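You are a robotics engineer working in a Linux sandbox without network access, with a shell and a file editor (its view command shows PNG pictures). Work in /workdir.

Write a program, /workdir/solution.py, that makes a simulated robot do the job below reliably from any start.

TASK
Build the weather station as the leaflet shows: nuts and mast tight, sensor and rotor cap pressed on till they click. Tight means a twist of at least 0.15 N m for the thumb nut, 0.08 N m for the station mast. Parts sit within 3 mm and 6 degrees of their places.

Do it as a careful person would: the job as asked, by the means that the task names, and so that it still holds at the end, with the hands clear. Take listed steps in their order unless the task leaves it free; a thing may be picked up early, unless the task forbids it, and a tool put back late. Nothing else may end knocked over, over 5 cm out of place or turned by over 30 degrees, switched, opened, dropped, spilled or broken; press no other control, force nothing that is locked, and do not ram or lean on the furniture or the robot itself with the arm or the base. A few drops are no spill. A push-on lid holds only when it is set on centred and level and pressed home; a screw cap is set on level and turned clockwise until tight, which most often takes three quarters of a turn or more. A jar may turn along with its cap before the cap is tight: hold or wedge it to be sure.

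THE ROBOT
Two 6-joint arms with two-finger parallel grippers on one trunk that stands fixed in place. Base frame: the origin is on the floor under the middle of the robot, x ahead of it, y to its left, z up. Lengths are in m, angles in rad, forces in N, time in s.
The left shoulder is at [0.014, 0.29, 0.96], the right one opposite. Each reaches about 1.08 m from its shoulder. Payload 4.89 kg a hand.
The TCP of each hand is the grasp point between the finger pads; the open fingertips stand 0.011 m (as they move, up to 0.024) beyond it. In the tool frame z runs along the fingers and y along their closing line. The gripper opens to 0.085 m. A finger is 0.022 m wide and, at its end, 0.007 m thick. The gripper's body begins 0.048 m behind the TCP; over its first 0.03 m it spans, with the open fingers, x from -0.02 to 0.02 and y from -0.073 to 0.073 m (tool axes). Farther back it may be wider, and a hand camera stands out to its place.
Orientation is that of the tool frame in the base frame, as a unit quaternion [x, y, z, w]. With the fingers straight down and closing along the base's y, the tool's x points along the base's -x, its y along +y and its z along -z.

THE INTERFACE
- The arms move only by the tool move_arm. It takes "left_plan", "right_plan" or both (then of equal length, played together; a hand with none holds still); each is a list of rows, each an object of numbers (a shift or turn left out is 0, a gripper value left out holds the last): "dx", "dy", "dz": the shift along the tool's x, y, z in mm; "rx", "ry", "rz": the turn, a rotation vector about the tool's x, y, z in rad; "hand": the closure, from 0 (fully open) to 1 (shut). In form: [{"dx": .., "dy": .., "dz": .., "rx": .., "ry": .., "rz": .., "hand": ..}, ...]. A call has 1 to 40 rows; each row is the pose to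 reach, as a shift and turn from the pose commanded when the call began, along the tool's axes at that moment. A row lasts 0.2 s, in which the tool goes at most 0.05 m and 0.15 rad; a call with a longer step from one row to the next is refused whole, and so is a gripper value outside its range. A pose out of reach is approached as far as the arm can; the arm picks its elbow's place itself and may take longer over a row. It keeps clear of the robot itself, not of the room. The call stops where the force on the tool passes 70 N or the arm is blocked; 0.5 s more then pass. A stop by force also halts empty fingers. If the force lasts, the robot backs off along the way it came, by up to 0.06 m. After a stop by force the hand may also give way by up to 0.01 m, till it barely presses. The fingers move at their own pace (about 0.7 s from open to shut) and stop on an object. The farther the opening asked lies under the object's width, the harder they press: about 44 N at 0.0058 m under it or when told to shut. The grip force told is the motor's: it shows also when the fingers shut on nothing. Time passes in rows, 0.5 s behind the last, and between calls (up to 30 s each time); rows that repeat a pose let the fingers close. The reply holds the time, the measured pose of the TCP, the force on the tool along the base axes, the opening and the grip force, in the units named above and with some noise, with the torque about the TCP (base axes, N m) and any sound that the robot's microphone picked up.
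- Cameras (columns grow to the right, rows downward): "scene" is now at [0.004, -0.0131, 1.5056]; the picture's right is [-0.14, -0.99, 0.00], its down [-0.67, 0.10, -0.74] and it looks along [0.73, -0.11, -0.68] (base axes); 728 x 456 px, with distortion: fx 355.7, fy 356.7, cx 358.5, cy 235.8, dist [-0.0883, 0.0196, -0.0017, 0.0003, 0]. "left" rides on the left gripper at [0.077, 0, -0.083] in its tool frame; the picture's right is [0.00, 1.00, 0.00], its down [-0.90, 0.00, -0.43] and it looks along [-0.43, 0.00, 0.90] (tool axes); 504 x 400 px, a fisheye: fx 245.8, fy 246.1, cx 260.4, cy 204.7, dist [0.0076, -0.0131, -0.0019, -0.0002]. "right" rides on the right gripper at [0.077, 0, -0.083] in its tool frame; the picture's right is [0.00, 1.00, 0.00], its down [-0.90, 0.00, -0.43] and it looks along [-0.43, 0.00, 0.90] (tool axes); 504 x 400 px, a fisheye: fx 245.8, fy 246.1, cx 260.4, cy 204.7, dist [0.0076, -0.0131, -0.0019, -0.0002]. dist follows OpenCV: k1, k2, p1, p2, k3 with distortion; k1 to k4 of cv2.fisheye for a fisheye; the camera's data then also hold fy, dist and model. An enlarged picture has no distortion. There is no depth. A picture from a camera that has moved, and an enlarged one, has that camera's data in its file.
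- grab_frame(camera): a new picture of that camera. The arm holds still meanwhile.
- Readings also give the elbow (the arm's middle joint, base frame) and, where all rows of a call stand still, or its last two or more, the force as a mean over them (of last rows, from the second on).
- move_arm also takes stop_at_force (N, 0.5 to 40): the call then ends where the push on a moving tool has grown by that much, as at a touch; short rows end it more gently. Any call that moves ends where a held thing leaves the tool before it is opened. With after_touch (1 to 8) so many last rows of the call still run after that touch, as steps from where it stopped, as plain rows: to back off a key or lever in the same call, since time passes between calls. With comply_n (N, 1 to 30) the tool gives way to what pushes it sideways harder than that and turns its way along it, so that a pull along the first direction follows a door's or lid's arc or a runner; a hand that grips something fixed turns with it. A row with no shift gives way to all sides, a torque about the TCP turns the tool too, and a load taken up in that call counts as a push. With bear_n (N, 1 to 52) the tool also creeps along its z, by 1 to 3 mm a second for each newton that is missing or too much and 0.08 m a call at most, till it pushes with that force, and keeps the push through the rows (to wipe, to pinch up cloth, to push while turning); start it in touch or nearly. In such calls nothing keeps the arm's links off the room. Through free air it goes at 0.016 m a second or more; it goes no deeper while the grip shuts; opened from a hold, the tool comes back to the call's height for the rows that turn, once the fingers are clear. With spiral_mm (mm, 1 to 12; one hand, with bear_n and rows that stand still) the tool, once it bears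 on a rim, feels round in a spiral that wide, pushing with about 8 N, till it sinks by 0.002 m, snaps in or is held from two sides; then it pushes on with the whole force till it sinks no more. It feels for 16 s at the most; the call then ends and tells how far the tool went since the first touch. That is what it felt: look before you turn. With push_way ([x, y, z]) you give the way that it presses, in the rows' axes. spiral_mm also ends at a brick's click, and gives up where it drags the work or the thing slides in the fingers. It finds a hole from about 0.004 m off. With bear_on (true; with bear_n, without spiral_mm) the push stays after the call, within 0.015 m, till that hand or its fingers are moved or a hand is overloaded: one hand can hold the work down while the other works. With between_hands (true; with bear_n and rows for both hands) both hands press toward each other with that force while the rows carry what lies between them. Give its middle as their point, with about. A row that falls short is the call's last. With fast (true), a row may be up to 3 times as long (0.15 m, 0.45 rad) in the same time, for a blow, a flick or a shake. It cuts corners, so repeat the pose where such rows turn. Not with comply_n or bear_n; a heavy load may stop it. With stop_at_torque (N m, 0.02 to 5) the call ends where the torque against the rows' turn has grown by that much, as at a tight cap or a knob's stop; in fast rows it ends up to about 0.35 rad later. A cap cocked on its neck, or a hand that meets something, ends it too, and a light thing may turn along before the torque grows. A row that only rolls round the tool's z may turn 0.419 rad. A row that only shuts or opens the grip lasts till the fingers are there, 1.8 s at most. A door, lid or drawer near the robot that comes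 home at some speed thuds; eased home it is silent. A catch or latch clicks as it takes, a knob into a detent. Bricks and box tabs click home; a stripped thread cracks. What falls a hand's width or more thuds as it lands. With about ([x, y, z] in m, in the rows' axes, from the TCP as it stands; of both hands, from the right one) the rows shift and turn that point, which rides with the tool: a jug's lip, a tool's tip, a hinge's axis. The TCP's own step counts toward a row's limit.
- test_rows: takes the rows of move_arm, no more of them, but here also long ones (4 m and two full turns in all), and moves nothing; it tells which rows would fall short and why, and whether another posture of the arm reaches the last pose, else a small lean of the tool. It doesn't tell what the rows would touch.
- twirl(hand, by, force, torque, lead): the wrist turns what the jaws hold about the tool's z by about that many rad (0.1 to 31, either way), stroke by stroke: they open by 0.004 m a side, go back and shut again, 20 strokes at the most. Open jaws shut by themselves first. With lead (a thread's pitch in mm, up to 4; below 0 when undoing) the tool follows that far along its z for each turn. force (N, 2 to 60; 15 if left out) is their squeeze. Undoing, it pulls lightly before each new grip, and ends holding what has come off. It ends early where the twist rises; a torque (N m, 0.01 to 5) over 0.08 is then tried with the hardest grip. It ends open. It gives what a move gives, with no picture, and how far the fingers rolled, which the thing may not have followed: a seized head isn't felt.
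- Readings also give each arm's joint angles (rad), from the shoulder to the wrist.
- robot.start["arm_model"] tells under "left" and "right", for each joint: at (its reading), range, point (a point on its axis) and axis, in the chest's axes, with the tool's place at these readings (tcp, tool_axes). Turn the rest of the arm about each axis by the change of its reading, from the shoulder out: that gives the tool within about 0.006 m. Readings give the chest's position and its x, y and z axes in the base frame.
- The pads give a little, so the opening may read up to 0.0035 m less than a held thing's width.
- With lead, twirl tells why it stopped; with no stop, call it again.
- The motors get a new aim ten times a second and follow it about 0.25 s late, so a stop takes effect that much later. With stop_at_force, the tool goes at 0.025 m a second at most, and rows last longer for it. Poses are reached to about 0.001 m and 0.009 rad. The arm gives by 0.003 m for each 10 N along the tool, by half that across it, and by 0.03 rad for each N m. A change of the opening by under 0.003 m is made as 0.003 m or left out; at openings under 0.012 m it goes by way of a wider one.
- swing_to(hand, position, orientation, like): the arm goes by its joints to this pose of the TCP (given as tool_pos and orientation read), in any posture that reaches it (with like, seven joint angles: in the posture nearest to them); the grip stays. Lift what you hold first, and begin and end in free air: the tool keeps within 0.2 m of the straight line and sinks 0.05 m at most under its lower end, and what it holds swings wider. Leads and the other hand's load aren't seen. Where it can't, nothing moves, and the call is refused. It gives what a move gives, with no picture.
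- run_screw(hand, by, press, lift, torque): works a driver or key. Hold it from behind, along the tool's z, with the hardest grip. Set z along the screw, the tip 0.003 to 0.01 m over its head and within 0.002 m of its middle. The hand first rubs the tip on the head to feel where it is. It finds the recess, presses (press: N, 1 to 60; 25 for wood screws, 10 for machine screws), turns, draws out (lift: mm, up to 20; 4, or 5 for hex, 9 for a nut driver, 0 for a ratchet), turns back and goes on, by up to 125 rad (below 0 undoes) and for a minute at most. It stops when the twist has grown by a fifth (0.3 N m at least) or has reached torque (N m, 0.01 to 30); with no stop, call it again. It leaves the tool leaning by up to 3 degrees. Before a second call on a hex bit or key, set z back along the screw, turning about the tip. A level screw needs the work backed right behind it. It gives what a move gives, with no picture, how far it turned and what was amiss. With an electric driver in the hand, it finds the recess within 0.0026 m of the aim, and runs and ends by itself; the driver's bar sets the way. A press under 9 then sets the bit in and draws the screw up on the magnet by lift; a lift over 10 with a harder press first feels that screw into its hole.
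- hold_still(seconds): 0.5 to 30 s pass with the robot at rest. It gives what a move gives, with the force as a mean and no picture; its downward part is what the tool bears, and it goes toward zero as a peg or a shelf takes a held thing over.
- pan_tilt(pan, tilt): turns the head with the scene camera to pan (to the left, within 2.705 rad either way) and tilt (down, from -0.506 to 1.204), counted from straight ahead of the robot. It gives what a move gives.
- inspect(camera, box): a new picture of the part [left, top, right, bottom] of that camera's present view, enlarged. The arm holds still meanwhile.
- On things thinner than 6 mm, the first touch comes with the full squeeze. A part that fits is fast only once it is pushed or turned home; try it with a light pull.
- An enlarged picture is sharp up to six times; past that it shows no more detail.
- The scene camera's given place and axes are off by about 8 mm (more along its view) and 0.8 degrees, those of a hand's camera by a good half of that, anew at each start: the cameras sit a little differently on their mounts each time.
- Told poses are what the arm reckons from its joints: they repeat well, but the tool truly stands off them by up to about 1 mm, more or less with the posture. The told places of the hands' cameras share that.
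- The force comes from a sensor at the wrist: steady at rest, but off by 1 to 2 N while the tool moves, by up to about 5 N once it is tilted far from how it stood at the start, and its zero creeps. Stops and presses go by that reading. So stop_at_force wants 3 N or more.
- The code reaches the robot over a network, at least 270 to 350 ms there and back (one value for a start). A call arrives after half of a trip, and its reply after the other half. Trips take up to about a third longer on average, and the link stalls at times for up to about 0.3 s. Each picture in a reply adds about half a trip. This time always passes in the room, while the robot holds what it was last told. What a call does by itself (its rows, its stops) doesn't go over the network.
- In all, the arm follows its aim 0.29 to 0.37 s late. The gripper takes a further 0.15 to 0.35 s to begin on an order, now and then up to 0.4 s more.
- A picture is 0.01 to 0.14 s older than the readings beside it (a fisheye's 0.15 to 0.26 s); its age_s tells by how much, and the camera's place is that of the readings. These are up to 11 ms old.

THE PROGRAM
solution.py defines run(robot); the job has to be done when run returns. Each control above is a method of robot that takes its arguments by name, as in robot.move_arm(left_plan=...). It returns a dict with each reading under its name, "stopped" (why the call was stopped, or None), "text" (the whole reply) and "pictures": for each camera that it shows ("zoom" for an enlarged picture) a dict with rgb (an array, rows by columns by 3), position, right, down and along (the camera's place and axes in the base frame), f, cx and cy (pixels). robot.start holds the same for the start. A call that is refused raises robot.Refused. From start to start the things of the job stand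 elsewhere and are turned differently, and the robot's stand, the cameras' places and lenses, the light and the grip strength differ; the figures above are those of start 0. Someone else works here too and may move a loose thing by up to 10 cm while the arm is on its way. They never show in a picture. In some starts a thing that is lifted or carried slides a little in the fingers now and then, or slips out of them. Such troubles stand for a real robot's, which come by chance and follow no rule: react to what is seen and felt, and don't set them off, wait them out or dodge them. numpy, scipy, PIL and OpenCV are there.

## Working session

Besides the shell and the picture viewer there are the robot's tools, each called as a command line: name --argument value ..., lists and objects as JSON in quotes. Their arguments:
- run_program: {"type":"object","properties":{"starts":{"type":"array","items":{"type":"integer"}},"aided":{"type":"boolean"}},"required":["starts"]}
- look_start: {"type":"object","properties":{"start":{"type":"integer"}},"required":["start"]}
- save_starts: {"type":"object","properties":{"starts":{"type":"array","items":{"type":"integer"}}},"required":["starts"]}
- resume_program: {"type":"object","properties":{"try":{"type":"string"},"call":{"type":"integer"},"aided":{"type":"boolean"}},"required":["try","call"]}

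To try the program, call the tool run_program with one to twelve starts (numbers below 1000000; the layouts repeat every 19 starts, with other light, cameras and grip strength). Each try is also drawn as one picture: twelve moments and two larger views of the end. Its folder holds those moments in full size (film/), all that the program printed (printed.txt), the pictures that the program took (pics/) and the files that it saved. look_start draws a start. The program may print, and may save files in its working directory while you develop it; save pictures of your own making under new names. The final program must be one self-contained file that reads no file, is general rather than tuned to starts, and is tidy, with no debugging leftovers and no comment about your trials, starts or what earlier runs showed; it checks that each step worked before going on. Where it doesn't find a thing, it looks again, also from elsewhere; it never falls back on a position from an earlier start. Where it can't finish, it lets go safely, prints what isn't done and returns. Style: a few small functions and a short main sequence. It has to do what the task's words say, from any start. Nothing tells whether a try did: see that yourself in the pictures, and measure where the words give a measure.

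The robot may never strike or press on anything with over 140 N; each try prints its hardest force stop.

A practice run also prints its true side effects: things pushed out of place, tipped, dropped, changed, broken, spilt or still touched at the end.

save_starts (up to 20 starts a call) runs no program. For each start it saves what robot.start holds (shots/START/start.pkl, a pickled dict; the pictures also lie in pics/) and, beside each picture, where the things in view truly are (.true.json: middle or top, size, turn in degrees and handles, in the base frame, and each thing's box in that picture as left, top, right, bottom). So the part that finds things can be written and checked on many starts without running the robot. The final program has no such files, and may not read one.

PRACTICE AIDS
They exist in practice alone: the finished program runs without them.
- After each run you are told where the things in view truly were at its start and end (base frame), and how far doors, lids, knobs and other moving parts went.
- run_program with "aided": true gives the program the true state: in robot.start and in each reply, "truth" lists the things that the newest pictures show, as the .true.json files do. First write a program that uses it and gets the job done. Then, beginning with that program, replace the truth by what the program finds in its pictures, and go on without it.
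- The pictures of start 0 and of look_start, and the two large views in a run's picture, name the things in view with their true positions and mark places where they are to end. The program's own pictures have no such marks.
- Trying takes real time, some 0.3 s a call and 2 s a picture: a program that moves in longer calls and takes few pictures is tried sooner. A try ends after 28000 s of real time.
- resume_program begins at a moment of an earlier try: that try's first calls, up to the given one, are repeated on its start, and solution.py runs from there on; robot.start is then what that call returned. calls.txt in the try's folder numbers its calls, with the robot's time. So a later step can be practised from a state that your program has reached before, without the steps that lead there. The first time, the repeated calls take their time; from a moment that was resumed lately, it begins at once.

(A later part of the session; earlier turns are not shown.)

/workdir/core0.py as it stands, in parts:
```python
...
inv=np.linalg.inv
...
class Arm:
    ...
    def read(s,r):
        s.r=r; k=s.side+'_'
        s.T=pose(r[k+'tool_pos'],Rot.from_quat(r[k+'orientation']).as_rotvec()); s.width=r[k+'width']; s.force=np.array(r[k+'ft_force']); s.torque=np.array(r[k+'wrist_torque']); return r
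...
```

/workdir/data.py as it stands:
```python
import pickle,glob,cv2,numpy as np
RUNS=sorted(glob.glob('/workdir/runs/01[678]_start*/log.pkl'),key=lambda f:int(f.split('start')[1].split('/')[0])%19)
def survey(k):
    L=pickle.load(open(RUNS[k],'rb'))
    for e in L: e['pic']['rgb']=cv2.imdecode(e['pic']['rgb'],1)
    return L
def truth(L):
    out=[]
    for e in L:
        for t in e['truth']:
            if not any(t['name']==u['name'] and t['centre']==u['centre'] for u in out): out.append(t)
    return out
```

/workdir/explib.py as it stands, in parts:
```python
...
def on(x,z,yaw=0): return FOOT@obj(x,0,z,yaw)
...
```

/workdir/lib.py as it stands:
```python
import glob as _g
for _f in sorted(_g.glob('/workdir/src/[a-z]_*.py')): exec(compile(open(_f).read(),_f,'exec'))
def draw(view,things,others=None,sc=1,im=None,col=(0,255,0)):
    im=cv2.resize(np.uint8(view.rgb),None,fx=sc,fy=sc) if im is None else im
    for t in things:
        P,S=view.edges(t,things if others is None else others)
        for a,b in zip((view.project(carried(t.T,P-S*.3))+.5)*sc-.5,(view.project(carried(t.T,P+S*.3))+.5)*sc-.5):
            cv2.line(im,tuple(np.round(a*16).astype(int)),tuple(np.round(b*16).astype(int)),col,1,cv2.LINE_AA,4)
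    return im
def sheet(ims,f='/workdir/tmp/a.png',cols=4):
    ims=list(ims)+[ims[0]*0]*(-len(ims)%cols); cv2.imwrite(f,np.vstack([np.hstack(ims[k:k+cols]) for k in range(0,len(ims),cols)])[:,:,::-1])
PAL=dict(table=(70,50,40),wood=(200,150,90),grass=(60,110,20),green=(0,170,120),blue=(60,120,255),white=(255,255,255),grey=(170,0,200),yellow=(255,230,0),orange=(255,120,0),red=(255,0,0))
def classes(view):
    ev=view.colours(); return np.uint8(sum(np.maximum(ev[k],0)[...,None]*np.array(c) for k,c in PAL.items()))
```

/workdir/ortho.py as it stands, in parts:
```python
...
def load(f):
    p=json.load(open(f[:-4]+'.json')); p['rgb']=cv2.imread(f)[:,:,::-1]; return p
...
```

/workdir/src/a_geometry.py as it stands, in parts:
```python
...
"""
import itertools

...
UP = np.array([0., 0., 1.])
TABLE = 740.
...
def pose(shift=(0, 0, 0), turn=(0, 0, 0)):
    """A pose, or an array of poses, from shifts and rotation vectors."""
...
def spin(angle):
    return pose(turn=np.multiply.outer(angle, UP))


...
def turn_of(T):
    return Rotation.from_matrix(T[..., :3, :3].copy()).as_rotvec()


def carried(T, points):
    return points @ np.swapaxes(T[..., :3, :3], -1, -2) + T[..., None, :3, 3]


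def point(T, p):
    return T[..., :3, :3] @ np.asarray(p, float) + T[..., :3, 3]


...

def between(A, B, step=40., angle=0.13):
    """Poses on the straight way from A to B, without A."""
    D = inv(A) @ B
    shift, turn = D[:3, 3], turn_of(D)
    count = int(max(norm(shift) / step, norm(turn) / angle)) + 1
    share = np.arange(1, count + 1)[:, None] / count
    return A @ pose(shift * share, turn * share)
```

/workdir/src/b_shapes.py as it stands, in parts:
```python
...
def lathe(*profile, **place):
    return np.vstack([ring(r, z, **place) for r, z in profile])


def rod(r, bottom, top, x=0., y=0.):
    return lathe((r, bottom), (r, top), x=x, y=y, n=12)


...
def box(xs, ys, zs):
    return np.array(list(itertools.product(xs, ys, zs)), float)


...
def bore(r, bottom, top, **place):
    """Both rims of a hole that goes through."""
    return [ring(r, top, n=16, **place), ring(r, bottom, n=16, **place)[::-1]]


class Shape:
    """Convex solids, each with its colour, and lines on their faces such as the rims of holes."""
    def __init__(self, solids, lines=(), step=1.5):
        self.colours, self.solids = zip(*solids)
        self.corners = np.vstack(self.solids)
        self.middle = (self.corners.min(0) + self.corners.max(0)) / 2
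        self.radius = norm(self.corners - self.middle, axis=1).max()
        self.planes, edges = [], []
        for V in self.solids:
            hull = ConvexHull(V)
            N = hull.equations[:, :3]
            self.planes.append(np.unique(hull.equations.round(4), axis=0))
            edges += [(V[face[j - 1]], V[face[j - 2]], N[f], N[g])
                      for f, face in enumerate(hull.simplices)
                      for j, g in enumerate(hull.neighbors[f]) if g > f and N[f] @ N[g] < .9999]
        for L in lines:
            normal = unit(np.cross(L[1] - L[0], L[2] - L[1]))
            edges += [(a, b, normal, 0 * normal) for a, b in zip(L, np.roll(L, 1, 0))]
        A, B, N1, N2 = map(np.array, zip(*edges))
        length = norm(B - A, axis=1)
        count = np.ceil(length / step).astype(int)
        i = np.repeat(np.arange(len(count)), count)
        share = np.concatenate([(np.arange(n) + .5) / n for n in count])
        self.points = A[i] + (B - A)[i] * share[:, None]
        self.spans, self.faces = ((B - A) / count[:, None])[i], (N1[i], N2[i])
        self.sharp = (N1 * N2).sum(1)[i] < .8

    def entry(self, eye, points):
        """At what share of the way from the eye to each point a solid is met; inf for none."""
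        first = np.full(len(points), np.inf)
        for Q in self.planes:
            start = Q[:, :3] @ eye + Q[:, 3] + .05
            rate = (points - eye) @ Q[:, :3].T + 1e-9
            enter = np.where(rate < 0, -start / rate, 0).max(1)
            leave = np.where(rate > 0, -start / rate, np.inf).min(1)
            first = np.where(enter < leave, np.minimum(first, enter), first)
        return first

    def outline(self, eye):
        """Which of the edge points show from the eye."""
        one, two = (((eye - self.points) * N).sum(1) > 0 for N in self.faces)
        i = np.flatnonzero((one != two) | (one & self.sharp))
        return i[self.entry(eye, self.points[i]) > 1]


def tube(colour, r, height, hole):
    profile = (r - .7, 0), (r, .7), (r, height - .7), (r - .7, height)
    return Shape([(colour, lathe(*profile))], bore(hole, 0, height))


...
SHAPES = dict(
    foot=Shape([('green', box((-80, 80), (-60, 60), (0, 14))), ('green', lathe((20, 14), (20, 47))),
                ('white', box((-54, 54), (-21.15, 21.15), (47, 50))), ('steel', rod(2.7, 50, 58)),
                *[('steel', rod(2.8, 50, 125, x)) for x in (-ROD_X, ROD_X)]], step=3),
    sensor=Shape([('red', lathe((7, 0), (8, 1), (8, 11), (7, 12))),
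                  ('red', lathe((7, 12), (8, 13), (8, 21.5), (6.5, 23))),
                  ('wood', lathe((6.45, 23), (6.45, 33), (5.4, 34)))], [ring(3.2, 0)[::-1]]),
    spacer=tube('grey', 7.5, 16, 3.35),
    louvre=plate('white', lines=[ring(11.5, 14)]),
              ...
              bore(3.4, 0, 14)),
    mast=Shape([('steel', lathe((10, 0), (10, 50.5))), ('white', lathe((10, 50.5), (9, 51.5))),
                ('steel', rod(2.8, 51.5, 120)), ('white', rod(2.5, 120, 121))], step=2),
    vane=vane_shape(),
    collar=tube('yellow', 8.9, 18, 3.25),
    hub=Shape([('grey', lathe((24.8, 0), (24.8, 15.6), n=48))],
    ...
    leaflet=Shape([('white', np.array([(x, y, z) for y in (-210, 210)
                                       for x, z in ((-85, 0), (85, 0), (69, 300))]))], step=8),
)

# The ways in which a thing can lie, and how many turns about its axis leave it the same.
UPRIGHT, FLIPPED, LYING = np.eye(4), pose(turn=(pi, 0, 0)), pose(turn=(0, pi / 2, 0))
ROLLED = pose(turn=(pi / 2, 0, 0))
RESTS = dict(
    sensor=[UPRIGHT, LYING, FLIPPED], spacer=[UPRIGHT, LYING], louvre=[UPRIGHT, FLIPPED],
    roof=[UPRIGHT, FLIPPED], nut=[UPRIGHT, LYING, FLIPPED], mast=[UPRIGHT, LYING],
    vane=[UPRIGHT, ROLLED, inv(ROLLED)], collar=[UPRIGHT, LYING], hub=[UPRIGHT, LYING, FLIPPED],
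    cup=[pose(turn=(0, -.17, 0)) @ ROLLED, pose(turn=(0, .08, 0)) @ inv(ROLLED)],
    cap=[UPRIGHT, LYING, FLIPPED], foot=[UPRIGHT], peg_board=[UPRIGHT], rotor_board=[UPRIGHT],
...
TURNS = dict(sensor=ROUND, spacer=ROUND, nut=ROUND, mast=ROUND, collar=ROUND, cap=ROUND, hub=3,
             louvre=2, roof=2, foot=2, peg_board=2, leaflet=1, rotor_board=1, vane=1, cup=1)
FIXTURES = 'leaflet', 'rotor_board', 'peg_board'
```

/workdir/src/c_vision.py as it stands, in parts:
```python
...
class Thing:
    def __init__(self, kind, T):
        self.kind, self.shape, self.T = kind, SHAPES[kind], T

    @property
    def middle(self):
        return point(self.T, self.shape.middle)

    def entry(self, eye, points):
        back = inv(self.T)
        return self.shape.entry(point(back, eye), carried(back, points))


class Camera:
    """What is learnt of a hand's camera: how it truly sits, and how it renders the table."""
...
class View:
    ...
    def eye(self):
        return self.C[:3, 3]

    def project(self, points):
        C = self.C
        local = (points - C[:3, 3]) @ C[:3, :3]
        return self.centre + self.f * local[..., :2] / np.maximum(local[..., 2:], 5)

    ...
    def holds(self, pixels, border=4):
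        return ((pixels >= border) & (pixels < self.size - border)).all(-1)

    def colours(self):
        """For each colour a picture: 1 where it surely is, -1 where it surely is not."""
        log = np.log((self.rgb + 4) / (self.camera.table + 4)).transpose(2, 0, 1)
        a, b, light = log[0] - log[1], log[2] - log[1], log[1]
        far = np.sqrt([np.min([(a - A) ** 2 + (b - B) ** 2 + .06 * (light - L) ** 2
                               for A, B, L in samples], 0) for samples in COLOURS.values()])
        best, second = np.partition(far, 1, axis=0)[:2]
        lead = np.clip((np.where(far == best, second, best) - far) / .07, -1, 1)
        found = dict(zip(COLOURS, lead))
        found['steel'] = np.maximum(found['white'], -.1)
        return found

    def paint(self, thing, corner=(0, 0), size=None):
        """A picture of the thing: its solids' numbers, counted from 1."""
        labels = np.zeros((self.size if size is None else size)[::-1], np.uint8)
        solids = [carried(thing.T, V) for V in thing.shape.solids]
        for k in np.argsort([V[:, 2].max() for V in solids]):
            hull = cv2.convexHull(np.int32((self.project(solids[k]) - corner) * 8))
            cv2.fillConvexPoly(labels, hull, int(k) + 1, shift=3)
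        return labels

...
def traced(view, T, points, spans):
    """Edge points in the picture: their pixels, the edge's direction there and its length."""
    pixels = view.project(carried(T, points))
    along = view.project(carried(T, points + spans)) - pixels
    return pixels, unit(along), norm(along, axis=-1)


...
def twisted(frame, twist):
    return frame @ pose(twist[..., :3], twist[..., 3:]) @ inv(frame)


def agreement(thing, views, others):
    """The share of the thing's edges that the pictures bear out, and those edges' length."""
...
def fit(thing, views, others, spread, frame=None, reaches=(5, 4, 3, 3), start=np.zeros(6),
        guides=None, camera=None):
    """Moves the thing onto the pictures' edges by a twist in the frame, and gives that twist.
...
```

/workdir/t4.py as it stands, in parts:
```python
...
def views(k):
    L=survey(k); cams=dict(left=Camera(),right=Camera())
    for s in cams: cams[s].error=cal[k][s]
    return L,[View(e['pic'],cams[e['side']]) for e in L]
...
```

```bash
cd /workdir && cp -r src tmp/src_v0 && python3 - <<'E'
import re
def sub(f,a,b):
    s=open(f).read(); assert a in s,(f,a); open(f,'w').write(s.replace(a,b))
f='src/a_geometry.py'
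s=open(f).read()
s=s[:s.index('def between')].rstrip()+'\n'
s=s.replace('''def carried(''','''def lean_of(T):
    """The angle between the pose's z axis and the vertical."""
    return np.arccos(abs(T[..., 2, 2]).clip(0, 1))


def carried(''')
s+='''

def between(A, B, shares):
    """Poses at these shares of the straight way from A to B."""
    D = inv(A) @ B
    return A @ pose(np.outer(shares, D[:3, 3]), np.outer(shares, turn_of(D)))
'''
open(f,'w').write(s)
f='src/b_shapes.py'
sub(f,'''        self.colours, self.solids = zip(*solids)
''','''        self.colours, self.solids = zip(*solids)
        self.lines = lines
''')
sub(f,'''    def outline(self, eye):''','''    def distance(self, points):
        return np.min([(points @ Q[:, :3].T + Q[:, 3]).max(1) for Q in self.planes], 0)

    def outline(self, eye):''')
sub(f,"""    mast=Shape([('steel', lathe((10, 0), (10, 50.5))), ('white', lathe((10, 50.5), (9, 51.5))),
                ('steel', rod(2.8, 51.5, 120)), ('white', rod(2.5, 120, 121))], step=2),""",
"""    mast=Shape([('steel', lathe((10, 0), (10, 50.5))), ('sky', lathe((10, 50.5), (9, 51.5))),
                ('steel', rod(2.8, 51.5, 120)), ('sky', rod(2.5, 120, 121))], step=2),""")
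sub(f,"""                                       for x, z in ((-85, 0), (85, 0), (69, 300))]))], step=8),
""","""                                       for x, z in ((-85, 0), (85, 0), (69, 300))]))], step=8),
    finger=Shape([('grey', np.vstack([box((-11.5, 11.5), (-.3, 8), (.5,)),
                                      box((-11.5, 11.5), (-.3, 14), (-12, -40))])),
                  ('grey', np.vstack([box((-20, 20), (1, 20), (-34,)),
                                      box((-20, 20), (-8, 55), (-75, -100))]))], step=20),
""")
f='src/c_vision.py'
sub(f,'''    def entry(self, eye, points):
        back''','''    @property
    def corners(self):
        return carried(self.T, self.shape.corners)

    def entry(self, eye, points):
        back''')
sub(f,'''        found['steel'] = np.maximum(found['white'], -.1)
''','''        found['sky'] = np.max([found[c] for c in ('white', 'grey', 'blue')], 0)
        found['steel'] = np.maximum(found['white'], -.1)
''')
sub(f,'''    def paint(self''','''    @functools.cached_property
    def edge_field(self):
        """The picture's edges as vectors, each turned by twice its normal's angle."""
        slope = cv2.Sobel(self.soft, -1, 1, 0) + 1j * cv2.Sobel(self.soft, -1, 0, 1)
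        square = (slope ** 2).sum(2) / 16
        return np.dstack([square.real, square.imag]) / (abs(square) + .1)[..., None]

    def paint(self''')
sub('src/a_geometry.py','import itertools','import functools\nimport itertools')
s=open(f).read()
s+='''

def sweep(thing, views, others, spread, frame):
    """The twist, of many tried, that lays the thing's edges best on the pictures'."""
    chance, best = np.random.default_rng(0), np.zeros((1, 6))
    shown = [view.edges(thing, others) for view in views]
    shown = [[part[::len(part) // 120 + 1] for part in edges] for edges in shown]
    for width in (1, .5, .25, .12):
        twists = chance.choice(best, 300) + width * spread * chance.normal(size=(300, 6))
        T, score = twisted(frame, twists) @ thing.T, -.003 * norm(twists / spread, axis=1) ** 2
        for view, edges in zip(views, shown):
            if len(edges[0]):
                blur = 1 + .4 * width * spread[:3].max() * view.scale(thing.middle)
                pixels, along, length = traced(view, T, *edges)
                field = cv2.remap(cv2.GaussianBlur(view.edge_field, (0, 0), blur),
                                  np.float32(pixels), None, cv2.INTER_LINEAR) @ (1, 1j)
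                match = -(field * (along @ (1, -1j)) ** 2).real * blur ** .5
                score += (match * length).sum(1) / length.sum(1) / len(views)
        best = twists[np.argsort(-score)[:12]]
    return best[0]


def settle(thing, views, others, spread, frame=None):
    """Fits the thing from where it is thought to be and from the best of a sweep.

    Keeps the better of the two, and gives the share of its edges that the pictures bear out.
    """
    frame = pose(thing.middle) if frame is None else frame
    spread, before, results = np.array(spread), thing.T, []
    for start in (np.zeros(6), sweep(thing, views, others, spread, frame)):
        thing.T = before
        twist = fit(thing, views, others, spread, frame, start=start)
        share = agreement(thing, views, others)[0]
        results.append((share - .004 * norm(twist / spread) ** 2, share, thing.T))
    _, share, thing.T = max(results, key=lambda result: result[0])
    return share
'''
open(f,'w').write(s)
E
cat > src/d_find.py <<'E'


# ---------------------------------------------------------------- finding things

# For each colour: the kinds that show it, with the least patch, in square mm, that each gives.
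SIGNS = dict(
    green=dict(foot=6000), blue=dict(roof=2500), white=dict(louvre=2500), orange=dict(vane=150),
    red=dict(sensor=90), yellow=dict(cup=550, nut=200, collar=100),
    grey=dict(hub=600, cap=220, spacer=70), sky=dict(mast=40))
SIGN = {kind: colour for colour, kinds in SIGNS.items() for kind in kinds}
KIT = dict(foot=1, sensor=1, spacer=6, louvre=2, roof=1, nut=2, mast=1, vane=1, collar=1, hub=1,
           cup=3, cap=1)


def resting(kind, rest, yaw, place):
    """A thing that lies in that way, with its middle over the place on which it stands."""
    thing = Thing(kind, spin(yaw) @ rest)
    thing.T = pose(place - np.r_[thing.middle[:2], thing.corners[:, 2].min()]) @ thing.T
    return thing


def yaws(kind, rest):
    """The turns on the table that give the thing another outline."""
    if abs(rest[2, 2]) < .9:
        return np.arange(0, 2 * pi, pi / 12)
    return [0.] if TURNS[kind] > 2 else np.arange(0, 2 * pi / TURNS[kind], pi / 18)


def ground(view, pixel, things):
    """Where the sight through a pixel meets the table or something on it."""
    ray = view.ray(pixel)
    end = view.eye + ray * (TABLE - view.eye[2]) / min(ray[2], -.05)
    share = min([1] + [thing.entry(view.eye, end[None])[0] for thing in things])
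    return view.eye + share * (end - view.eye)


def slide_to(thing, view, pixel):
    ray, middle = view.ray(pixel), thing.middle
    thing.T = pose(view.eye + ray * (middle[2] - view.eye[2]) / ray[2] - middle) @ thing.T


def colour_match(thing, view, colours, reach):
    """Slides the thing to where it covers the most of its colours. Gives that area, and its own."""
    pixels = view.project(thing.corners)
    low = np.int32(np.clip(pixels.min(0) - 1, -reach, view.size))
    size = np.int32(np.clip(pixels.max(0) + 2, 0, view.size + reach)) - low
    if size.min() < 2:
        return 0, 1
    labels, score = view.paint(thing, low, size), 0
    crop = np.float32([[1, 0, reach - low[0]], [0, 1, reach - low[1]]])
    for colour in set(thing.shape.colours):
        mask = np.float32([0] + [c == colour for c in thing.shape.colours])[labels]
        patch = cv2.warpAffine(colours[colour], crop, (size + 2 * reach).tolist(), flags=0)
        score += cv2.matchTemplate(patch, mask, cv2.TM_CCORR)
    shift = np.array(cv2.minMaxLoc(score)[3]) - reach
    slide_to(thing, view, view.project(thing.middle) + shift)
    area = view.scale(thing.middle) ** 2
    return score.max() / area, max(np.count_nonzero(labels), 1) / area


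def explain(view, colours, thing, margin=2.):
    """Takes what the thing accounts for out of the colour pictures."""
    labels = view.paint(thing)
    if not labels.any():
        return
    width = 2 * int(margin * view.scale(thing.middle) + 1.5) + 1
    holes = np.zeros_like(labels)
    for line in thing.shape.lines:
        cv2.fillConvexPoly(holes, np.int32(view.project(carried(thing.T, line))), 1)
    covered, holes = (cv2.dilate(mask, np.ones((width, width))) > 0 for mask in (labels, holes))
    for colour, picture in colours.items():
        if thing.kind in FIXTURES[1:]:
            mask = covered if colour == 'wood' else holes
        else:
            own = {*thing.shape.colours, 'steel', 'sky'}
            mask = covered if colour in own or thing.kind not in KIT else holes
        picture[mask] = np.minimum(picture[mask], 0) * (thing.kind in FIXTURES)


def unexplained(view, things):
    colours = view.colours()
    for thing in things + view.fingers:
        explain(view, colours, thing)
    return colours


def blobs(view, picture):
    """The patches of a colour, largest first: middle pixel, size, pixel count, wholly in view."""
    _, _, stats, middles = cv2.connectedComponentsWithStats(np.uint8(picture > .15))
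    return [(middles[k], stats[k, 2:4].max(), stats[k, 4],
             view.holds(np.array([stats[k, :2], stats[k, :2] + stats[k, 2:4]]), 1).all())
            for k in 1 + np.argsort(-stats[1:, 4]) if stats[k, 4] > 25]


def guesses(kinds, view, colours, pixel, base, reach, count=4):
    """The likeliest ways for things of those kinds to lie at a pixel, judged by colour."""
    ranked = []
    for kind in kinds:
        for rest in RESTS[kind]:
            tried = []
            for yaw in yaws(kind, rest):
                thing = resting(kind, rest, yaw, base)
                slide_to(thing, view, pixel)
                tried.append((*colour_match(thing, view, colours, reach), thing))
            tried.sort(key=lambda guess: -guess[0])
            other_way = [g for g in tried if (g[2].T[:3, :3] * tried[0][2].T[:3, :3]).sum() < 1]
            ranked += tried[:1] + other_way[:1]
    ranked.sort(key=lambda guess: -guess[0])
    return [g for g in ranked[:count] if g[0] > .75 * ranked[0][0] > 0]


def identify(kinds, views, colours, pixel, reach, others):
    """What lies at a pixel of the first view, if anything. Its credit tells how sure that is."""
    view, ranked = views[0], []
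    base = ground(view, pixel, others)
    for score, own, thing in guesses(kinds, view, colours, pixel, base, reach, 2 + 3 * len(views)):
        colour_match(thing, view, colours, 8)
        lean = 1e-3 if thing.kind == 'foot' else .04
        if thing.kind == 'mast':
            settle(thing, views, others, (4, 4, 4, .005, .005, .05))
        fit(thing, views, others, (3, 3, .5, lean, lean, .2), reaches=(6, 4, 3, 3))
        share, length = agreement(thing, views, others)
        thing.credit = share + .5 * score / own
        upright = thing.T[2, 2] > .9
        ranked.append(((share - .2) * length + 4 * np.sqrt(score) + 12 * upright, thing))
    best = max(ranked, key=lambda pair: pair[0], default=(0, None))[1]
    return best if best and best.credit > .6 else None


def guide(thing, view, colours, others, reach=25.):
    """The thing as this one picture alone would place it."""
    copy = Thing(thing.kind, thing.T)
    colour_match(copy, view, colours, int(reach * view.scale(copy.middle)))
    fit(copy, [view], others, (5, 5, 8, .02, .02, .05), reaches=(8, 6, 4, 3))
    return copy


class Scene:
    """The table top and the things on it; the station is the foot and what has been put on it."""

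    def __init__(self):
        self.plan = View(dict(rgb=np.zeros((260, 560, 3)), right=(0, -1, 0), down=(-1, 0, 0), f=1e4,
                              along=(0, 0, -1), position=(.9, -.15, 30.74), cx=280, cy=130), Camera())
        self.fixtures, self.station, self.loose, self.depths = [], [], [], None

    def things(self, but=None):
        return [t for t in self.fixtures + self.station + self.loose if t is not but]

    def chart(self, views):
        """Finds the table top, the leaflet and the boards in pictures of all of it."""
        colours = self.flattened(views)
        top = cv2.morphologyEx(np.uint8(colours['grass'] < 0), cv2.MORPH_OPEN, np.ones((25, 25)))
        top = cv2.morphologyEx(top, cv2.MORPH_CLOSE, np.ones((15, 15)))
        self.depths = 3 * cv2.distanceTransform(np.pad(top[1:-1, 1:-1], 1), cv2.DIST_L2, 3)
        self.fixtures, self.loose = [], []
        for kind in FIXTURES:
            self.fixtures.append(self.fixture(kind, colours, views))
            colours['wood'][self.plan.paint(self.fixtures[-1]) > 0] = -1

    def flattened(self, views):
        """Colour pictures of the table as from far above, 3 mm to the pixel."""
        rows, columns = np.indices((260, 560))
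        places = np.dstack([1290 - 3. * rows, 690 - 3. * columns, np.full(rows.shape, TABLE + 4)])
        colours = {c: np.full(rows.shape, unseen, np.float32)
                   for c, unseen in dict(wood=-.5, white=0, grass=1).items()}
        nearest = np.inf
        for view in views:
            pixels, seen = np.float32(view.project(places)), view.colours()
            seen.update(wood=seen['wood'] + .5, white=seen['white'].clip(0) - seen['table'].clip(0))
            distance = np.where(view.holds(pixels), norm(places - view.eye, axis=2), np.inf)
            better, nearest = distance < nearest, np.minimum(distance, nearest)
            for c in colours:
                colours[c][better] = cv2.remap(seen[c], pixels, None, cv2.INTER_LINEAR)[better]
        return colours

    def fixture(self, kind, colours, views):
        """The leaflet, which faces the robot, or one of the boards that the parts came on."""
        rough = guesses([kind], self.plan, colours, self.plan.centre, TABLE * UP, 230)[0][2].T
        options = [Thing(kind, T) for T in rough @ spin(np.array([0, pi]))
                   if kind != 'leaflet' or T[0, 0] >= 0]
        if kind == 'leaflet':
            options = [Thing(kind, options[0].T @ spin(yaw)) for yaw in (-.3, -.15, 0, .15, .3)]
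        for thing in options:
            fit(thing, views, self.fixtures, (9, 9, .1, 1e-4, 1e-4, .1), reaches=(16, 12, 8, 6, 4, 3))
        return max(options, key=lambda thing: agreement(thing, views, self.fixtures)[0])

    def inland(self, places):
        """How far places lie inside the table's edge."""
        pixels = np.int32(self.plan.project(places).clip(0, self.plan.size - 1))
        return self.depths[pixels[..., 1], pixels[..., 0]]

    def missing(self, kind):
        return KIT[kind] > sum(thing.kind == kind for thing in self.things())

    def forget(self, view):
        """Drops the loose things that should show in the picture and don't."""
        colours = view.colours()
        for thing in [t for t in self.loose if view.holds(view.project(t.corners)).all()]:
            copy, others = Thing(thing.kind, thing.T), self.things(but=thing)
            if len(view.edges(copy, others)[0]) > .6 * len(view.edges(copy, [])[0]):
                score, own = colour_match(copy, view, colours, int(4 * view.scale(copy.middle)))
                if score < .15 * own and agreement(thing, [view], others)[0] < .3:
                    self.loose.remove(thing)

    def discover(self, view, signs=SIGNS):
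        """Adds the things that show in the picture and are not yet known."""
        colours = unexplained(view, self.things())
        for colour in [c for c in signs if c not in ('green', 'sky') or self.missing(*SIGNS[c])]:
            tried = []
            while new := [blob for blob in blobs(view, colours[colour]) if blob[1:3] not in tried]:
                pixel, size, count, whole = new[0]
                tried.append((size, count))
                base = ground(view, pixel, self.things())
                scale = view.scale(base)
                kinds = [kind for kind, least in SIGNS[colour].items()
                         if count > least * scale ** 2 and size < 7 * SHAPES[kind].radius * scale]
                if whole and self.inland(base) > 0 and (thing := identify(
                        kinds, [view], colours, pixel, int(size * .4) + 6, self.things())):
                    self.loose.append(thing)
                    explain(view, colours, thing)

    def locate(self, thing, views):
        """Tells from two close views, the first from above, what the thing is and how it lies."""
        self.loose.remove(thing)
        others, top = self.things(), views[0]
        thing = identify(SIGNS[SIGN[thing.kind]], views, unexplained(top, others),
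                         top.project(thing.middle), int(10 * top.scale(thing.middle)), others)
        if thing:
            leaning = Thing(thing.kind, thing.T)
            level = settle(thing, views, others, (1, 1, 1, .01, .01, .03))
            if settle(leaning, views, others, (3, 3, 4, .15, .15, .1)) > level + .06:
                thing.T = leaning.T
            if thing.kind == 'hub':
                find_sockets(thing, views, others)
            self.loose.append(thing)
        return thing


def find_sockets(hub, views, others):
    """Turns the hub about its axis to where its sockets show."""
    results = []
    for T in hub.T @ spin(np.linspace(-1, 1, 17)):
        hub.T = T
        fit(hub, views, others, (.3, .3, .3, .002, .002, .1), T, reaches=(6, 4, 3))
        results.append((agreement(hub, views, others)[0], hub.T))
    hub.T = max(results, key=lambda result: result[0])[1]
E
cat > t6.py <<'E'
from t4 import *
import lib,time,sys,collections
N=KIT
out={}
for k in map(int,sys.argv[1:] or range(19)):
    L,V=views(k); W=[v for v,e in zip(V,L) if e['name']=='wide']; Tl=[v for v,e in zip(V,L) if e['name']=='tile']
    t0=time.time(); sc=Scene(); sc.chart(W+Tl); t1=time.time()
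    for c in ['green','blue','white']:
        for v in W: sc.discover(v,[c])
    for v in Tl: sc.discover(v)
    things=sc.things()
    c=collections.Counter(t.kind for t in things)
    m=[point(inv(things[1].T),t.T[:3,3]).round() for t in things if t.kind=='mast']
    print(k,f'{t1-t0:.1f} {time.time()-t1:.1f}s',[int(np.degrees(turn_of(t.T)[2])) for t in things[:2]],m,{n:c[n]-N[n] for n in N if c[n]!=N[n]},' '.join(f"{t.kind}({t.T[0,3]:.0f},{t.T[1,3]:.0f} up{t.T[2,2]:.1f} c{t.credit:.2f})" for t in things[3:] if t.credit<.75 or (t.T[2,2]<.9 and t.kind not in('cup','sensor'))),flush=True)
    out[k]=[(t.kind,t.T) for t in things]
    if sys.argv[1:]: sheet([draw(v,things) for v in Tl+W[:2]])
if not sys.argv[1:]: pickle.dump(out,open('tmp/things.pkl','wb'))
E
export OMP_NUM_THREADS=1; python3 t6.py
```

```text
0 2.6 4.2s [-10, 0] [array([  61., -103.,    5.])] {} cap(944,-302 up-1.0 c1.06) mast(862,-531 up1.0 c0.74)
1 2.2 4.2s [1, 11] [array([  59., -101.,    7.])] {} cap(805,-610 up-1.0 c0.97) spacer(1034,89 up-0.0 c0.68)
2 2.5 4.7s [0, 1] [array([  60., -100.,    5.])] {} mast(859,-507 up1.0 c0.75) spacer(904,283 up1.0 c0.75) spacer(873,131 up0.0 c0.93)
3 2.4 5.5s [-2, -2] [array([  60., -100.,    6.])] {'spacer': 1} cap(934,-308 up-1.0 c1.10) hub(653,-293 up-1.0 c1.22) mast(849,-522 up1.0 c0.70) spacer(853,-550 up-0.0 c0.73) spacer(855,-550 up-0.0 c0.64)
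4 2.4 3.8s [-7, 0] [array([  61., -100.,    6.])] {'spacer': -1} 
5 2.6 4.9s [-7, 0] [array([109., 511.,  11.])] {'spacer': 1} cap(925,-573 up-1.0 c1.09) spacer(872,-594 up-0.0 c0.69) mast(907,31 up0.0 c0.62)
6 2.3 4.2s [-8, 1] [array([  61., -100.,    5.])] {'spacer': -1} cap(963,-535 up-1.0 c1.10) mast(895,-505 up1.0 c0.74)
7 2.5 8.1s [-17, 2] [array([242., -11.,   8.])] {'spacer': 2, 'cap': 1} cap(779,-64 up0.0 c0.92) spacer(828,-176 up0.0 c0.62) spacer(1047,-534 up1.0 c0.62) mast(1014,-507 up0.0 c0.60)
8 2.5 5.1s [5, -1] [array([  60., -100.,    4.])] {} vane(983,-240 up0.0 c0.95) mast(876,-592 up1.0 c0.69) cap(703,-667 up-1.0 c1.16)
9 2.8 7.2s [8, 0] [array([161., 189.,   7.]), array([158., 216.,  12.]), array([151., 271.,   9.])] {'mast': 2} vane(927,-326 up-0.0 c0.67) mast(1026,-270 up0.0 c0.83) mast(1023,-242 up0.0 c0.91) mast(1015,-188 up0.0 c0.61) cap(636,-410 up-1.0 c0.94)
10 2.9 4.6s [3, 0] [array([  60., -101.,    5.])] {} vane(978,-256 up0.0 c0.81) cap(820,-578 up-1.0 c1.04)
11 2.6 4.3s [0, 0] [array([  61., -105.,    7.])] {} cap(702,-412 up-1.0 c1.20)
12 2.3 4.1s [11, 3] [array([ 62., -99.,   6.])] {} hub(902,-312 up-1.0 c1.20) mast(904,-534 up1.0 c0.73)
13 2.4 4.9s [0, 16] [array([  58., -100.,    6.])] {} mast(827,-560 up1.0 c0.71) cap(952,-367 up1.0 c0.63)
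14 2.6 4.9s [7, 9] [array([  60., -101.,    5.])] {} cap(663,-465 up-1.0 c1.07) mast(919,-537 up1.0 c0.72)
15 2.5 4.3s [3, 0] [array([  60., -101.,    6.])] {'spacer': -1} cap(923,-320 up-1.0 c0.88) hub(666,-464 up-1.0 c1.32)
16 2.1 5.9s [6, 2] [array([ 64., -98.,   9.])] {} cap(866,-523 up-1.0 c0.79) spacer(837,-3 up-0.0 c0.98) spacer(943,7 up-0.0 c1.10)
17 2.7 4.3s [2, 0] [] {'spacer': 1, 'mast': -1, 'cap': 1} cap(685,-156 up0.0 c0.60) cap(653,-474 up-1.0 c1.17) spacer(715,-581 up-0.0 c0.65) spacer(837,76 up0.0 c1.16)
18 2.7 4.9s [-8, 0] [array([  61., -101.,    6.])] {} vane(890,-542 up1.0 c0.70) mast(861,-582 up1.0 c0.67) cap(652,-683 up-1.0 c1.08)
```

```bash
cd /workdir && python3 - <<'E'
from data import *
import collections
for k in range(19):
    T=truth(survey(k))
    v=[t for t in T if 'vane' in t['name']]
    print(k,[{a:b for a,b in t.items() if a not in('name','box','boxes','px')} for t in v][:1], [(t['name'][-6:],t.get('tilt')) for t in T if t.get('tilt') and 'cup' not in t['name']])
E
```

```text
0 [{'centre': [0.988, -0.43, 0.754], 'size': [0.128, 0.019, 0.028], 'yaw': 120.0, 'tilt': 0, 'foot_top_z': [0.74, 0.768]}] []
1 [{'centre': [1.005, -0.061, 0.754], 'size': [0.128, 0.019, 0.028], 'yaw': -112.0, 'tilt': 0, 'foot_top_z': [0.74, 0.768]}] []
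2 [{'centre': [0.937, -0.253, 0.754], 'size': [0.128, 0.019, 0.028], 'yaw': 110.0, 'tilt': 0, 'foot_top_z': [0.74, 0.768]}] [('spacer', 90)]
3 [{'centre': [0.967, -0.525, 0.754], 'size': [0.128, 0.019, 0.028], 'yaw': 150.0, 'tilt': 0, 'foot_top_z': [0.74, 0.768]}] []
4 [{'centre': [0.737, -0.353, 0.756], 'size': [0.128, 0.019, 0.028], 'yaw': -178.0, 'tilt': 5, 'foot_top_z': [0.736, 0.776]}] [('d vane', 5)]
5 [{'centre': [0.757, -0.306, 0.754], 'size': [0.128, 0.019, 0.028], 'yaw': 42.0, 'tilt': 0, 'foot_top_z': [0.74, 0.768]}] []
6 [{'centre': [0.669, -0.374, 0.754], 'size': [0.128, 0.019, 0.028], 'yaw': -67.0, 'tilt': 0, 'foot_top_z': [0.74, 0.768]}] []
7 [{'centre': [0.706, -0.323, 0.754], 'size': [0.128, 0.019, 0.028], 'yaw': 177.0, 'tilt': 0, 'foot_top_z': [0.74, 0.768]}] []
8 [{'centre': [0.995, -0.229, 0.754], 'size': [0.128, 0.019, 0.028], 'yaw': -106.0, 'tilt': 0, 'foot_top_z': [0.74, 0.768]}] []
9 [{'centre': [0.929, -0.34, 0.762], 'size': [0.128, 0.019, 0.028], 'yaw': 135.0, 'tilt': 0, 'foot_top_z': [0.748, 0.776]}] []
10 [{'centre': [0.974, -0.273, 0.754], 'size': [0.128, 0.019, 0.028], 'yaw': 44.0, 'tilt': 0, 'foot_top_z': [0.74, 0.768]}] []
11 [{'centre': [0.771, -0.458, 0.762], 'size': [0.128, 0.019, 0.028], 'yaw': -98.0, 'tilt': 0, 'foot_top_z': [0.748, 0.776]}] []
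12 [{'centre': [0.663, -0.246, 0.754], 'size': [0.128, 0.019, 0.028], 'yaw': -96.0, 'tilt': 0, 'foot_top_z': [0.74, 0.768]}] []
13 [{'centre': [0.792, -0.623, 0.76], 'size': [0.128, 0.019, 0.028], 'yaw': 116.0, 'tilt': 6, 'foot_top_z': [0.74, 0.78]}] [('d vane', 6)]
14 [{'centre': [0.973, -0.229, 0.754], 'size': [0.128, 0.019, 0.028], 'yaw': 115.0, 'tilt': 0, 'foot_top_z': [0.74, 0.768]}] []
15 [{'centre': [0.936, -0.192, 0.754], 'size': [0.128, 0.019, 0.028], 'yaw': 149.0, 'tilt': 0, 'foot_top_z': [0.74, 0.768]}] [('sensor', 90)]
16 [{'centre': [0.998, -0.35, 0.754], 'size': [0.128, 0.019, 0.028], 'yaw': -111.0, 'tilt': 0, 'foot_top_z': [0.74, 0.768]}] [('spacer', 90), ('spacer', 90)]
17 [{'centre': [1.004, -0.454, 0.754], 'size': [0.128, 0.019, 0.028], 'yaw': -101.0, 'tilt': 0, 'foot_top_z': [0.74, 0.768]}] [('spacer', 90)]
18 [{'centre': [0.901, -0.537, 0.76], 'size': [0.128, 0.019, 0.028], 'yaw': -176.0, 'tilt': 6, 'foot_top_z': [0.74, 0.781]}] [('d vane', 6)]
```

```bash
cd /workdir && python3 - <<'E'
def sub(f,a,b):
    s=open(f).read(); assert a in s,(f,a); open(f,'w').write(s.replace(a,b))
f='src/d_find.py'
sub(f,"grey=dict(hub=600, cap=220, spacer=70), sky=dict(mast=40))","grey=dict(hub=600, cap=220, spacer=70, mast=40), sky=dict(mast=40))")
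sub(f,'''def guesses(kinds, view, colours, pixel, base, reach, count=4):
    """The likeliest ways for things of those kinds to lie at a pixel, judged by colour."""
    ranked = []
    for kind in kinds:
        for rest in RESTS[kind]:
''','''def guesses(kinds, view, colours, pixel, base, reach, count=4):
    """The likeliest ways for things of those kinds to lie at a pixel, judged by colour."""
    ranked = []
    for kind, rests in kinds.items():
        for rest in rests:
''')
sub(f,"guesses([kind], self.plan, colours, self.plan.centre, TABLE * UP, 230)[0][2].T","guesses({kind: [UPRIGHT]}, self.plan, colours, self.plan.centre, TABLE * UP, 230)[0][2].T")
sub(f,'''        self.fixtures, self.station, self.loose, self.depths = [], [], [], None
''','''        self.fixtures, self.station, self.loose, self.depths = [], [], [], None
        self.upset = {'sensor', 'spacer', 'collar', 'cup'}
''')
sub(f,'''    def missing(self, kind):
        return KIT[kind] > sum(thing.kind == kind for thing in self.things())
''','''    def sought(self, colour):
        """The kinds that a patch of that colour may be, with the ways in which they may lie."""
        known = {thing.kind for thing in self.things()} & {'foot', 'mast'}
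        return {kind: RESTS[kind] if kind in self.upset else [UPRIGHT]
                for kind in SIGNS[colour] if kind not in known}
''')
sub(f,'''        for colour in [c for c in signs if c not in ('green', 'sky') or self.missing(*SIGNS[c])]:
            tried = []
            while new := [blob for blob in blobs(view, colours[colour]) if blob[1:3] not in tried]:
''','''        for colour in signs:
            tried = []
            while self.sought(colour) and (
                    new := [b for b in blobs(view, colours[colour]) if b[1:3] not in tried]):
''')
sub(f,'''                kinds = [kind for kind, least in SIGNS[colour].items()
                         if count > least * scale ** 2 and size < 7 * SHAPES[kind].radius * scale]
''','''                kinds = {kind: rests for kind, rests in self.sought(colour).items()
                         if count > SIGNS[colour][kind] * scale ** 2
                         and size < 7 * SHAPES[kind].radius * scale}
''')
sub(f,"identify(SIGNS[SIGN[thing.kind]], views,","identify(self.sought(SIGN[thing.kind]), views,")
E
export OMP_NUM_THREADS=1; python3 t6.py
```

```text
0 2.7 4.0s [-10, 0] [array([  61., -102.,    6.])] {} mast(862,-531 up1.0 c0.74)
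1 2.7 3.9s [1, 11] [array([  59., -101.,    7.])] {} spacer(1034,89 up-0.0 c0.68)
2 2.8 4.5s [0, 1] [array([  60., -100.,    6.])] {} mast(859,-507 up1.0 c0.75) spacer(904,283 up1.0 c0.75) spacer(873,131 up0.0 c0.93)
3 2.5 3.5s [-2, -2] [array([  60., -100.,    6.])] {'spacer': 1} mast(849,-522 up1.0 c0.70) spacer(853,-550 up-0.0 c0.73) spacer(855,-550 up-0.0 c0.64)
4 2.6 3.2s [-7, 0] [array([  61., -100.,    6.])] {'spacer': -1} 
5 1.7 2.6s [-7, 0] [array([ 65., 501.,  -0.])] {'spacer': 1} spacer(872,-594 up-0.0 c0.69)
6 2.3 3.5s [-8, 1] [array([  61., -100.,    5.])] {'spacer': -1} mast(895,-505 up1.0 c0.74)
7 2.4 5.7s [-17, 2] [array([ 69., -97.,   7.])] {'spacer': 1} spacer(828,-176 up0.0 c0.62)
8 2.6 3.8s [5, -1] [array([  60., -100.,    4.])] {} mast(876,-592 up1.0 c0.69)
9 2.5 3.9s [8, 0] [array([  61., -101.,    6.])] {} vane(920,-332 up1.0 c0.71) mast(928,-561 up1.0 c0.75)
10 2.2 3.8s [3, 0] [array([  60., -101.,    6.])] {} 
11 2.6 3.5s [0, 0] [array([  61., -105.,    7.])] {} 
12 2.7 4.4s [11, 3] [array([ 62., -99.,   6.])] {} mast(904,-534 up1.0 c0.74)
13 2.6 4.4s [0, 16] [array([303., 174.,  -3.])] {} mast(983,-227 up1.0 c0.73) cap(952,-367 up1.0 c0.63)
14 2.4 3.8s [7, 9] [array([  60., -101.,    5.])] {} mast(919,-537 up1.0 c0.73)
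15 2.2 3.7s [3, 0] [array([  60., -101.,    6.])] {'spacer': -1} 
16 2.6 4.9s [6, 2] [array([ 64., -98.,   9.])] {} spacer(837,-3 up-0.0 c0.98) spacer(943,7 up-0.0 c1.10)
17 2.7 3.9s [2, 0] [] {'spacer': 1, 'mast': -1} spacer(715,-581 up-0.0 c0.65) spacer(837,76 up0.0 c1.16)
18 2.8 4.0s [-8, 0] [array([  61., -101.,    6.])] {} vane(890,-542 up1.0 c0.70) mast(861,-582 up1.0 c0.67)
```

```bash
cd /workdir && cat > t12.py <<'E'
from t4 import *
import sys
th=pickle.load(open('tmp/things.pkl','rb'))
def crop(k,X,things=None,n=1):
    L,V=views(k); Tl=[v for v,e in zip(V,L) if e['name']=='tile']; things=[Thing(*t) for t in th[k]]
    Tl.sort(key=lambda v:norm(v.project(X)-252)); out=[]
    for v in Tl[:n]:
        c=v.project(X); M=np.float32([[1/2.5,0,c[0]-60],[0,1/2.5,c[1]-60]])
        for im in (np.uint8(255*(v.rgb/255)**.7),classes(v)):
            out.append(cv2.warpAffine(im,M,(300,300),flags=cv2.WARP_INVERSE_MAP|1))
        o=out[-2]
        for t in things[3:]:
            P,S=v.edges(t,things)
            for p in (v.project(carried(t.T,P))-c+60)*2.5: cv2.circle(o,tuple(np.int32(p)),0,(0,255,0))
    return out
ims=[]
for k in (5,13,17,3):
    B=th[k][1][1]; ims+=crop(k,point(B,(60,-100,60)))
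    for kind,T in th[k]:
        if kind=='mast' and k!=3: ims+=crop(k,point(T,(0,0,50)))
for k in (4,6,15):
    for t in truth(survey(k)):
        X=np.array(t['centre'])*1e3
        if 'spacer' in t['name'] and min(norm(T[:2,3]-X[:2]) for kind,T in th[k] if kind=='spacer')>12: ims+=crop(k,X)
sheet(ims,cols=6)
E
python3 t12.py
```

```text
(no output)
```

View /workdir/tmp/a.png

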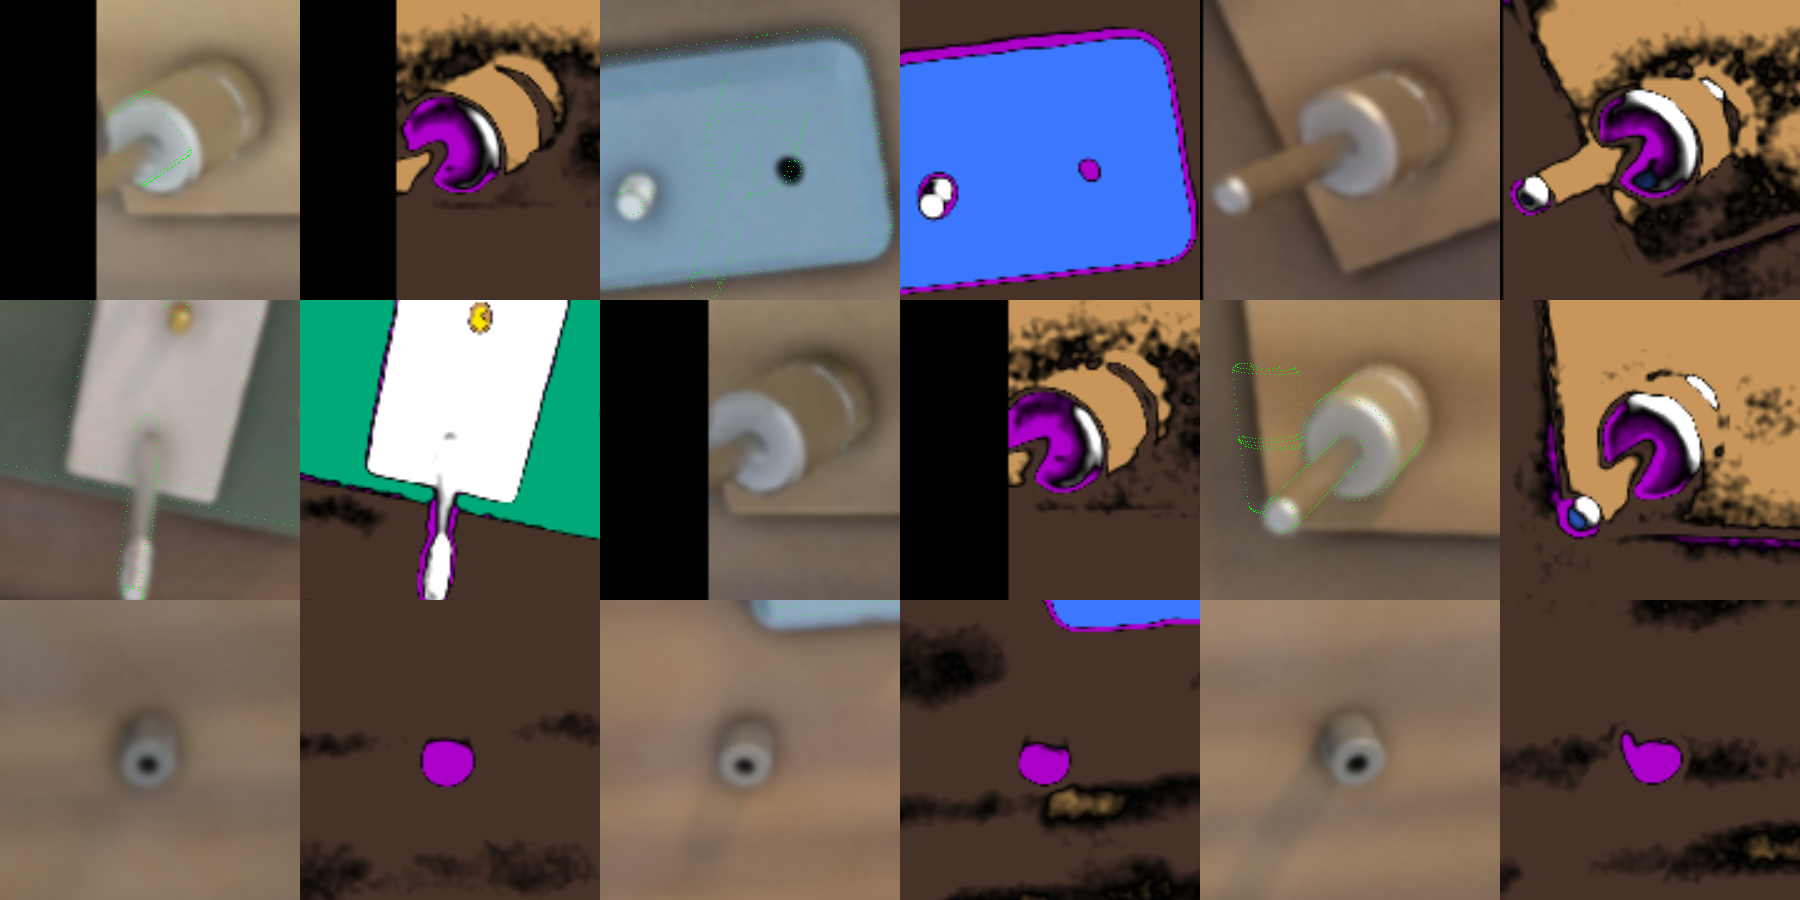

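```bash
cd /workdir && python3 - <<'E'
def sub(f,a,b):
    s=open(f).read(); assert a in s,(f,a); open(f,'w').write(s.replace(a,b))
f='src/b_shapes.py'
sub(f,'''def tube(colour, r, height, hole):
    profile = (r - .7, 0), (r, .7), (r, height - .7), (r - .7, height)
    return Shape([(colour, lathe(*profile))], bore(hole, 0, height))
''','''def tube(side, top, r, height, hole):
    profile = (r - .7, 0), (r, .7), (r, height - .7), (r - .7, height)
    return Shape([(side, lathe(*profile[:3])), (top, lathe(*profile[2:]))], bore(hole, 0, height))
''')
sub(f,"tube('grey', 7.5","tube('dim', 'grey', 7.5")
sub(f,"tube('yellow', 8.9","tube('yellow', 'yellow', 8.9")
f='src/c_vision.py'
sub(f,'''        found['steel'] = np.maximum(found['white'], -.1)
''','''        found['steel'], found['dim'] = np.maximum(found['white'], -.1), np.maximum(found['grey'], -.3)
''')
sub(f,'''    def entry(self, eye, points):
        back''','''    def distance(self, points):
        return self.shape.distance(carried(inv(self.T), points))

    def entry(self, eye, points):
        back''')
f='src/d_find.py'
sub(f,"own = {*thing.shape.colours, 'steel', 'sky'}","own = {*thing.shape.colours, 'steel', 'sky', 'dim'}")
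sub(f,'''        upright = thing.T[2, 2] > .9
        ranked.append(((share - .2) * length + 4 * np.sqrt(score) + 12 * upright, thing))
    best = max(ranked, key=lambda pair: pair[0], default=(0, None))[1]
    return best if best and best.credit > .6 else None
''','''        upright = thing.T[2, 2] > .9
        if thing.credit > .6 and not any(overlap(thing, other) for other in others):
            ranked.append(((share - .2) * length + 4 * np.sqrt(score) + 12 * upright, thing))
    return max(ranked, key=lambda pair: pair[0], default=(0, None))[1]
''')
sub(f,'''def identify(''','''def overlap(one, other):
    """Whether a new find stands where a part is known to be."""
    if other.kind in FIXTURES[1:] or (
            norm(one.middle - other.middle) > one.shape.radius + other.shape.radius):
        return False
    cores = carried(one.T, np.array([V.mean(0) for V in one.shape.solids]))
    return other.distance(np.vstack([one.corners, cores])).min() < -4 or (
        other.distance(cores).min() < 1)


def identify(''')
sub(f,'''int(size * .4) + 6, self.things())):
                    self.loose.append(thing)
                    explain(view, colours, thing)''','''int(size * .4) + 6, self.things())):
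                    if view.holds(view.project(thing.middle), 20):
                        self.loose.append(thing)
                    explain(view, colours, thing)''')
E
export OMP_NUM_THREADS=1; python3 t6.py
```

```text
0 2.7 4.5s [-10, 0] [array([  61., -102.,    6.])] {} mast(862,-531 up1.0 c0.74)
1 2.7 4.1s [1, 11] [array([  59., -101.,    7.])] {} 
2 2.7 4.3s [0, 1] [array([  60., -100.,    6.])] {} mast(859,-507 up1.0 c0.75) spacer(873,131 up-0.0 c1.02)
3 2.6 4.7s [-2, -2] [array([  60., -100.,    6.])] {} mast(849,-522 up1.0 c0.70)
4 2.6 4.0s [-7, 0] [array([  61., -100.,    6.])] {} 
5 2.8 3.8s [-7, 0] [] {'mast': -1} 
6 2.4 3.7s [-8, 1] [array([  61., -100.,    5.])] {} mast(895,-505 up1.0 c0.74)
7 1.7 6.4s [-17, 2] [array([ 69., -97.,   7.])] {'spacer': 3} spacer(780,-58 up0.0 c0.71) spacer(1047,-534 up1.0 c0.69) spacer(951,-491 up-0.0 c0.61)
8 1.8 3.2s [5, -1] [array([  60., -100.,    4.])] {} mast(876,-592 up1.0 c0.69)
9 1.9 3.4s [8, 0] [array([  61., -101.,    6.])] {} vane(920,-332 up1.0 c0.71) mast(928,-561 up1.0 c0.75)
10 2.2 3.8s [3, 0] [array([  60., -101.,    6.])] {} 
11 2.6 3.2s [0, 0] [array([  61., -105.,    7.])] {} 
12 1.9 3.2s [11, 3] [array([ 62., -99.,   6.])] {} mast(904,-534 up1.0 c0.74)
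13 2.0 3.4s [0, 16] [array([ 84., 237.,  11.])] {'spacer': 1} mast(755,-229 up1.0 c0.60) cap(952,-367 up1.0 c0.63) spacer(708,208 up0.0 c0.68)
14 2.3 3.7s [7, 9] [array([  60., -101.,    5.])] {} mast(919,-537 up1.0 c0.73)
15 2.6 3.9s [3, 0] [array([  60., -101.,    6.])] {} 
16 2.2 4.6s [6, 2] [array([ 64., -98.,   9.])] {} spacer(839,3 up0.0 c0.60) spacer(937,22 up-0.0 c1.15)
17 2.0 3.3s [2, 0] [] {'mast': -1} spacer(837,76 up0.0 c1.14)
18 2.7 4.7s [-8, 0] [] {'mast': -1} vane(890,-542 up1.0 c0.70)
```

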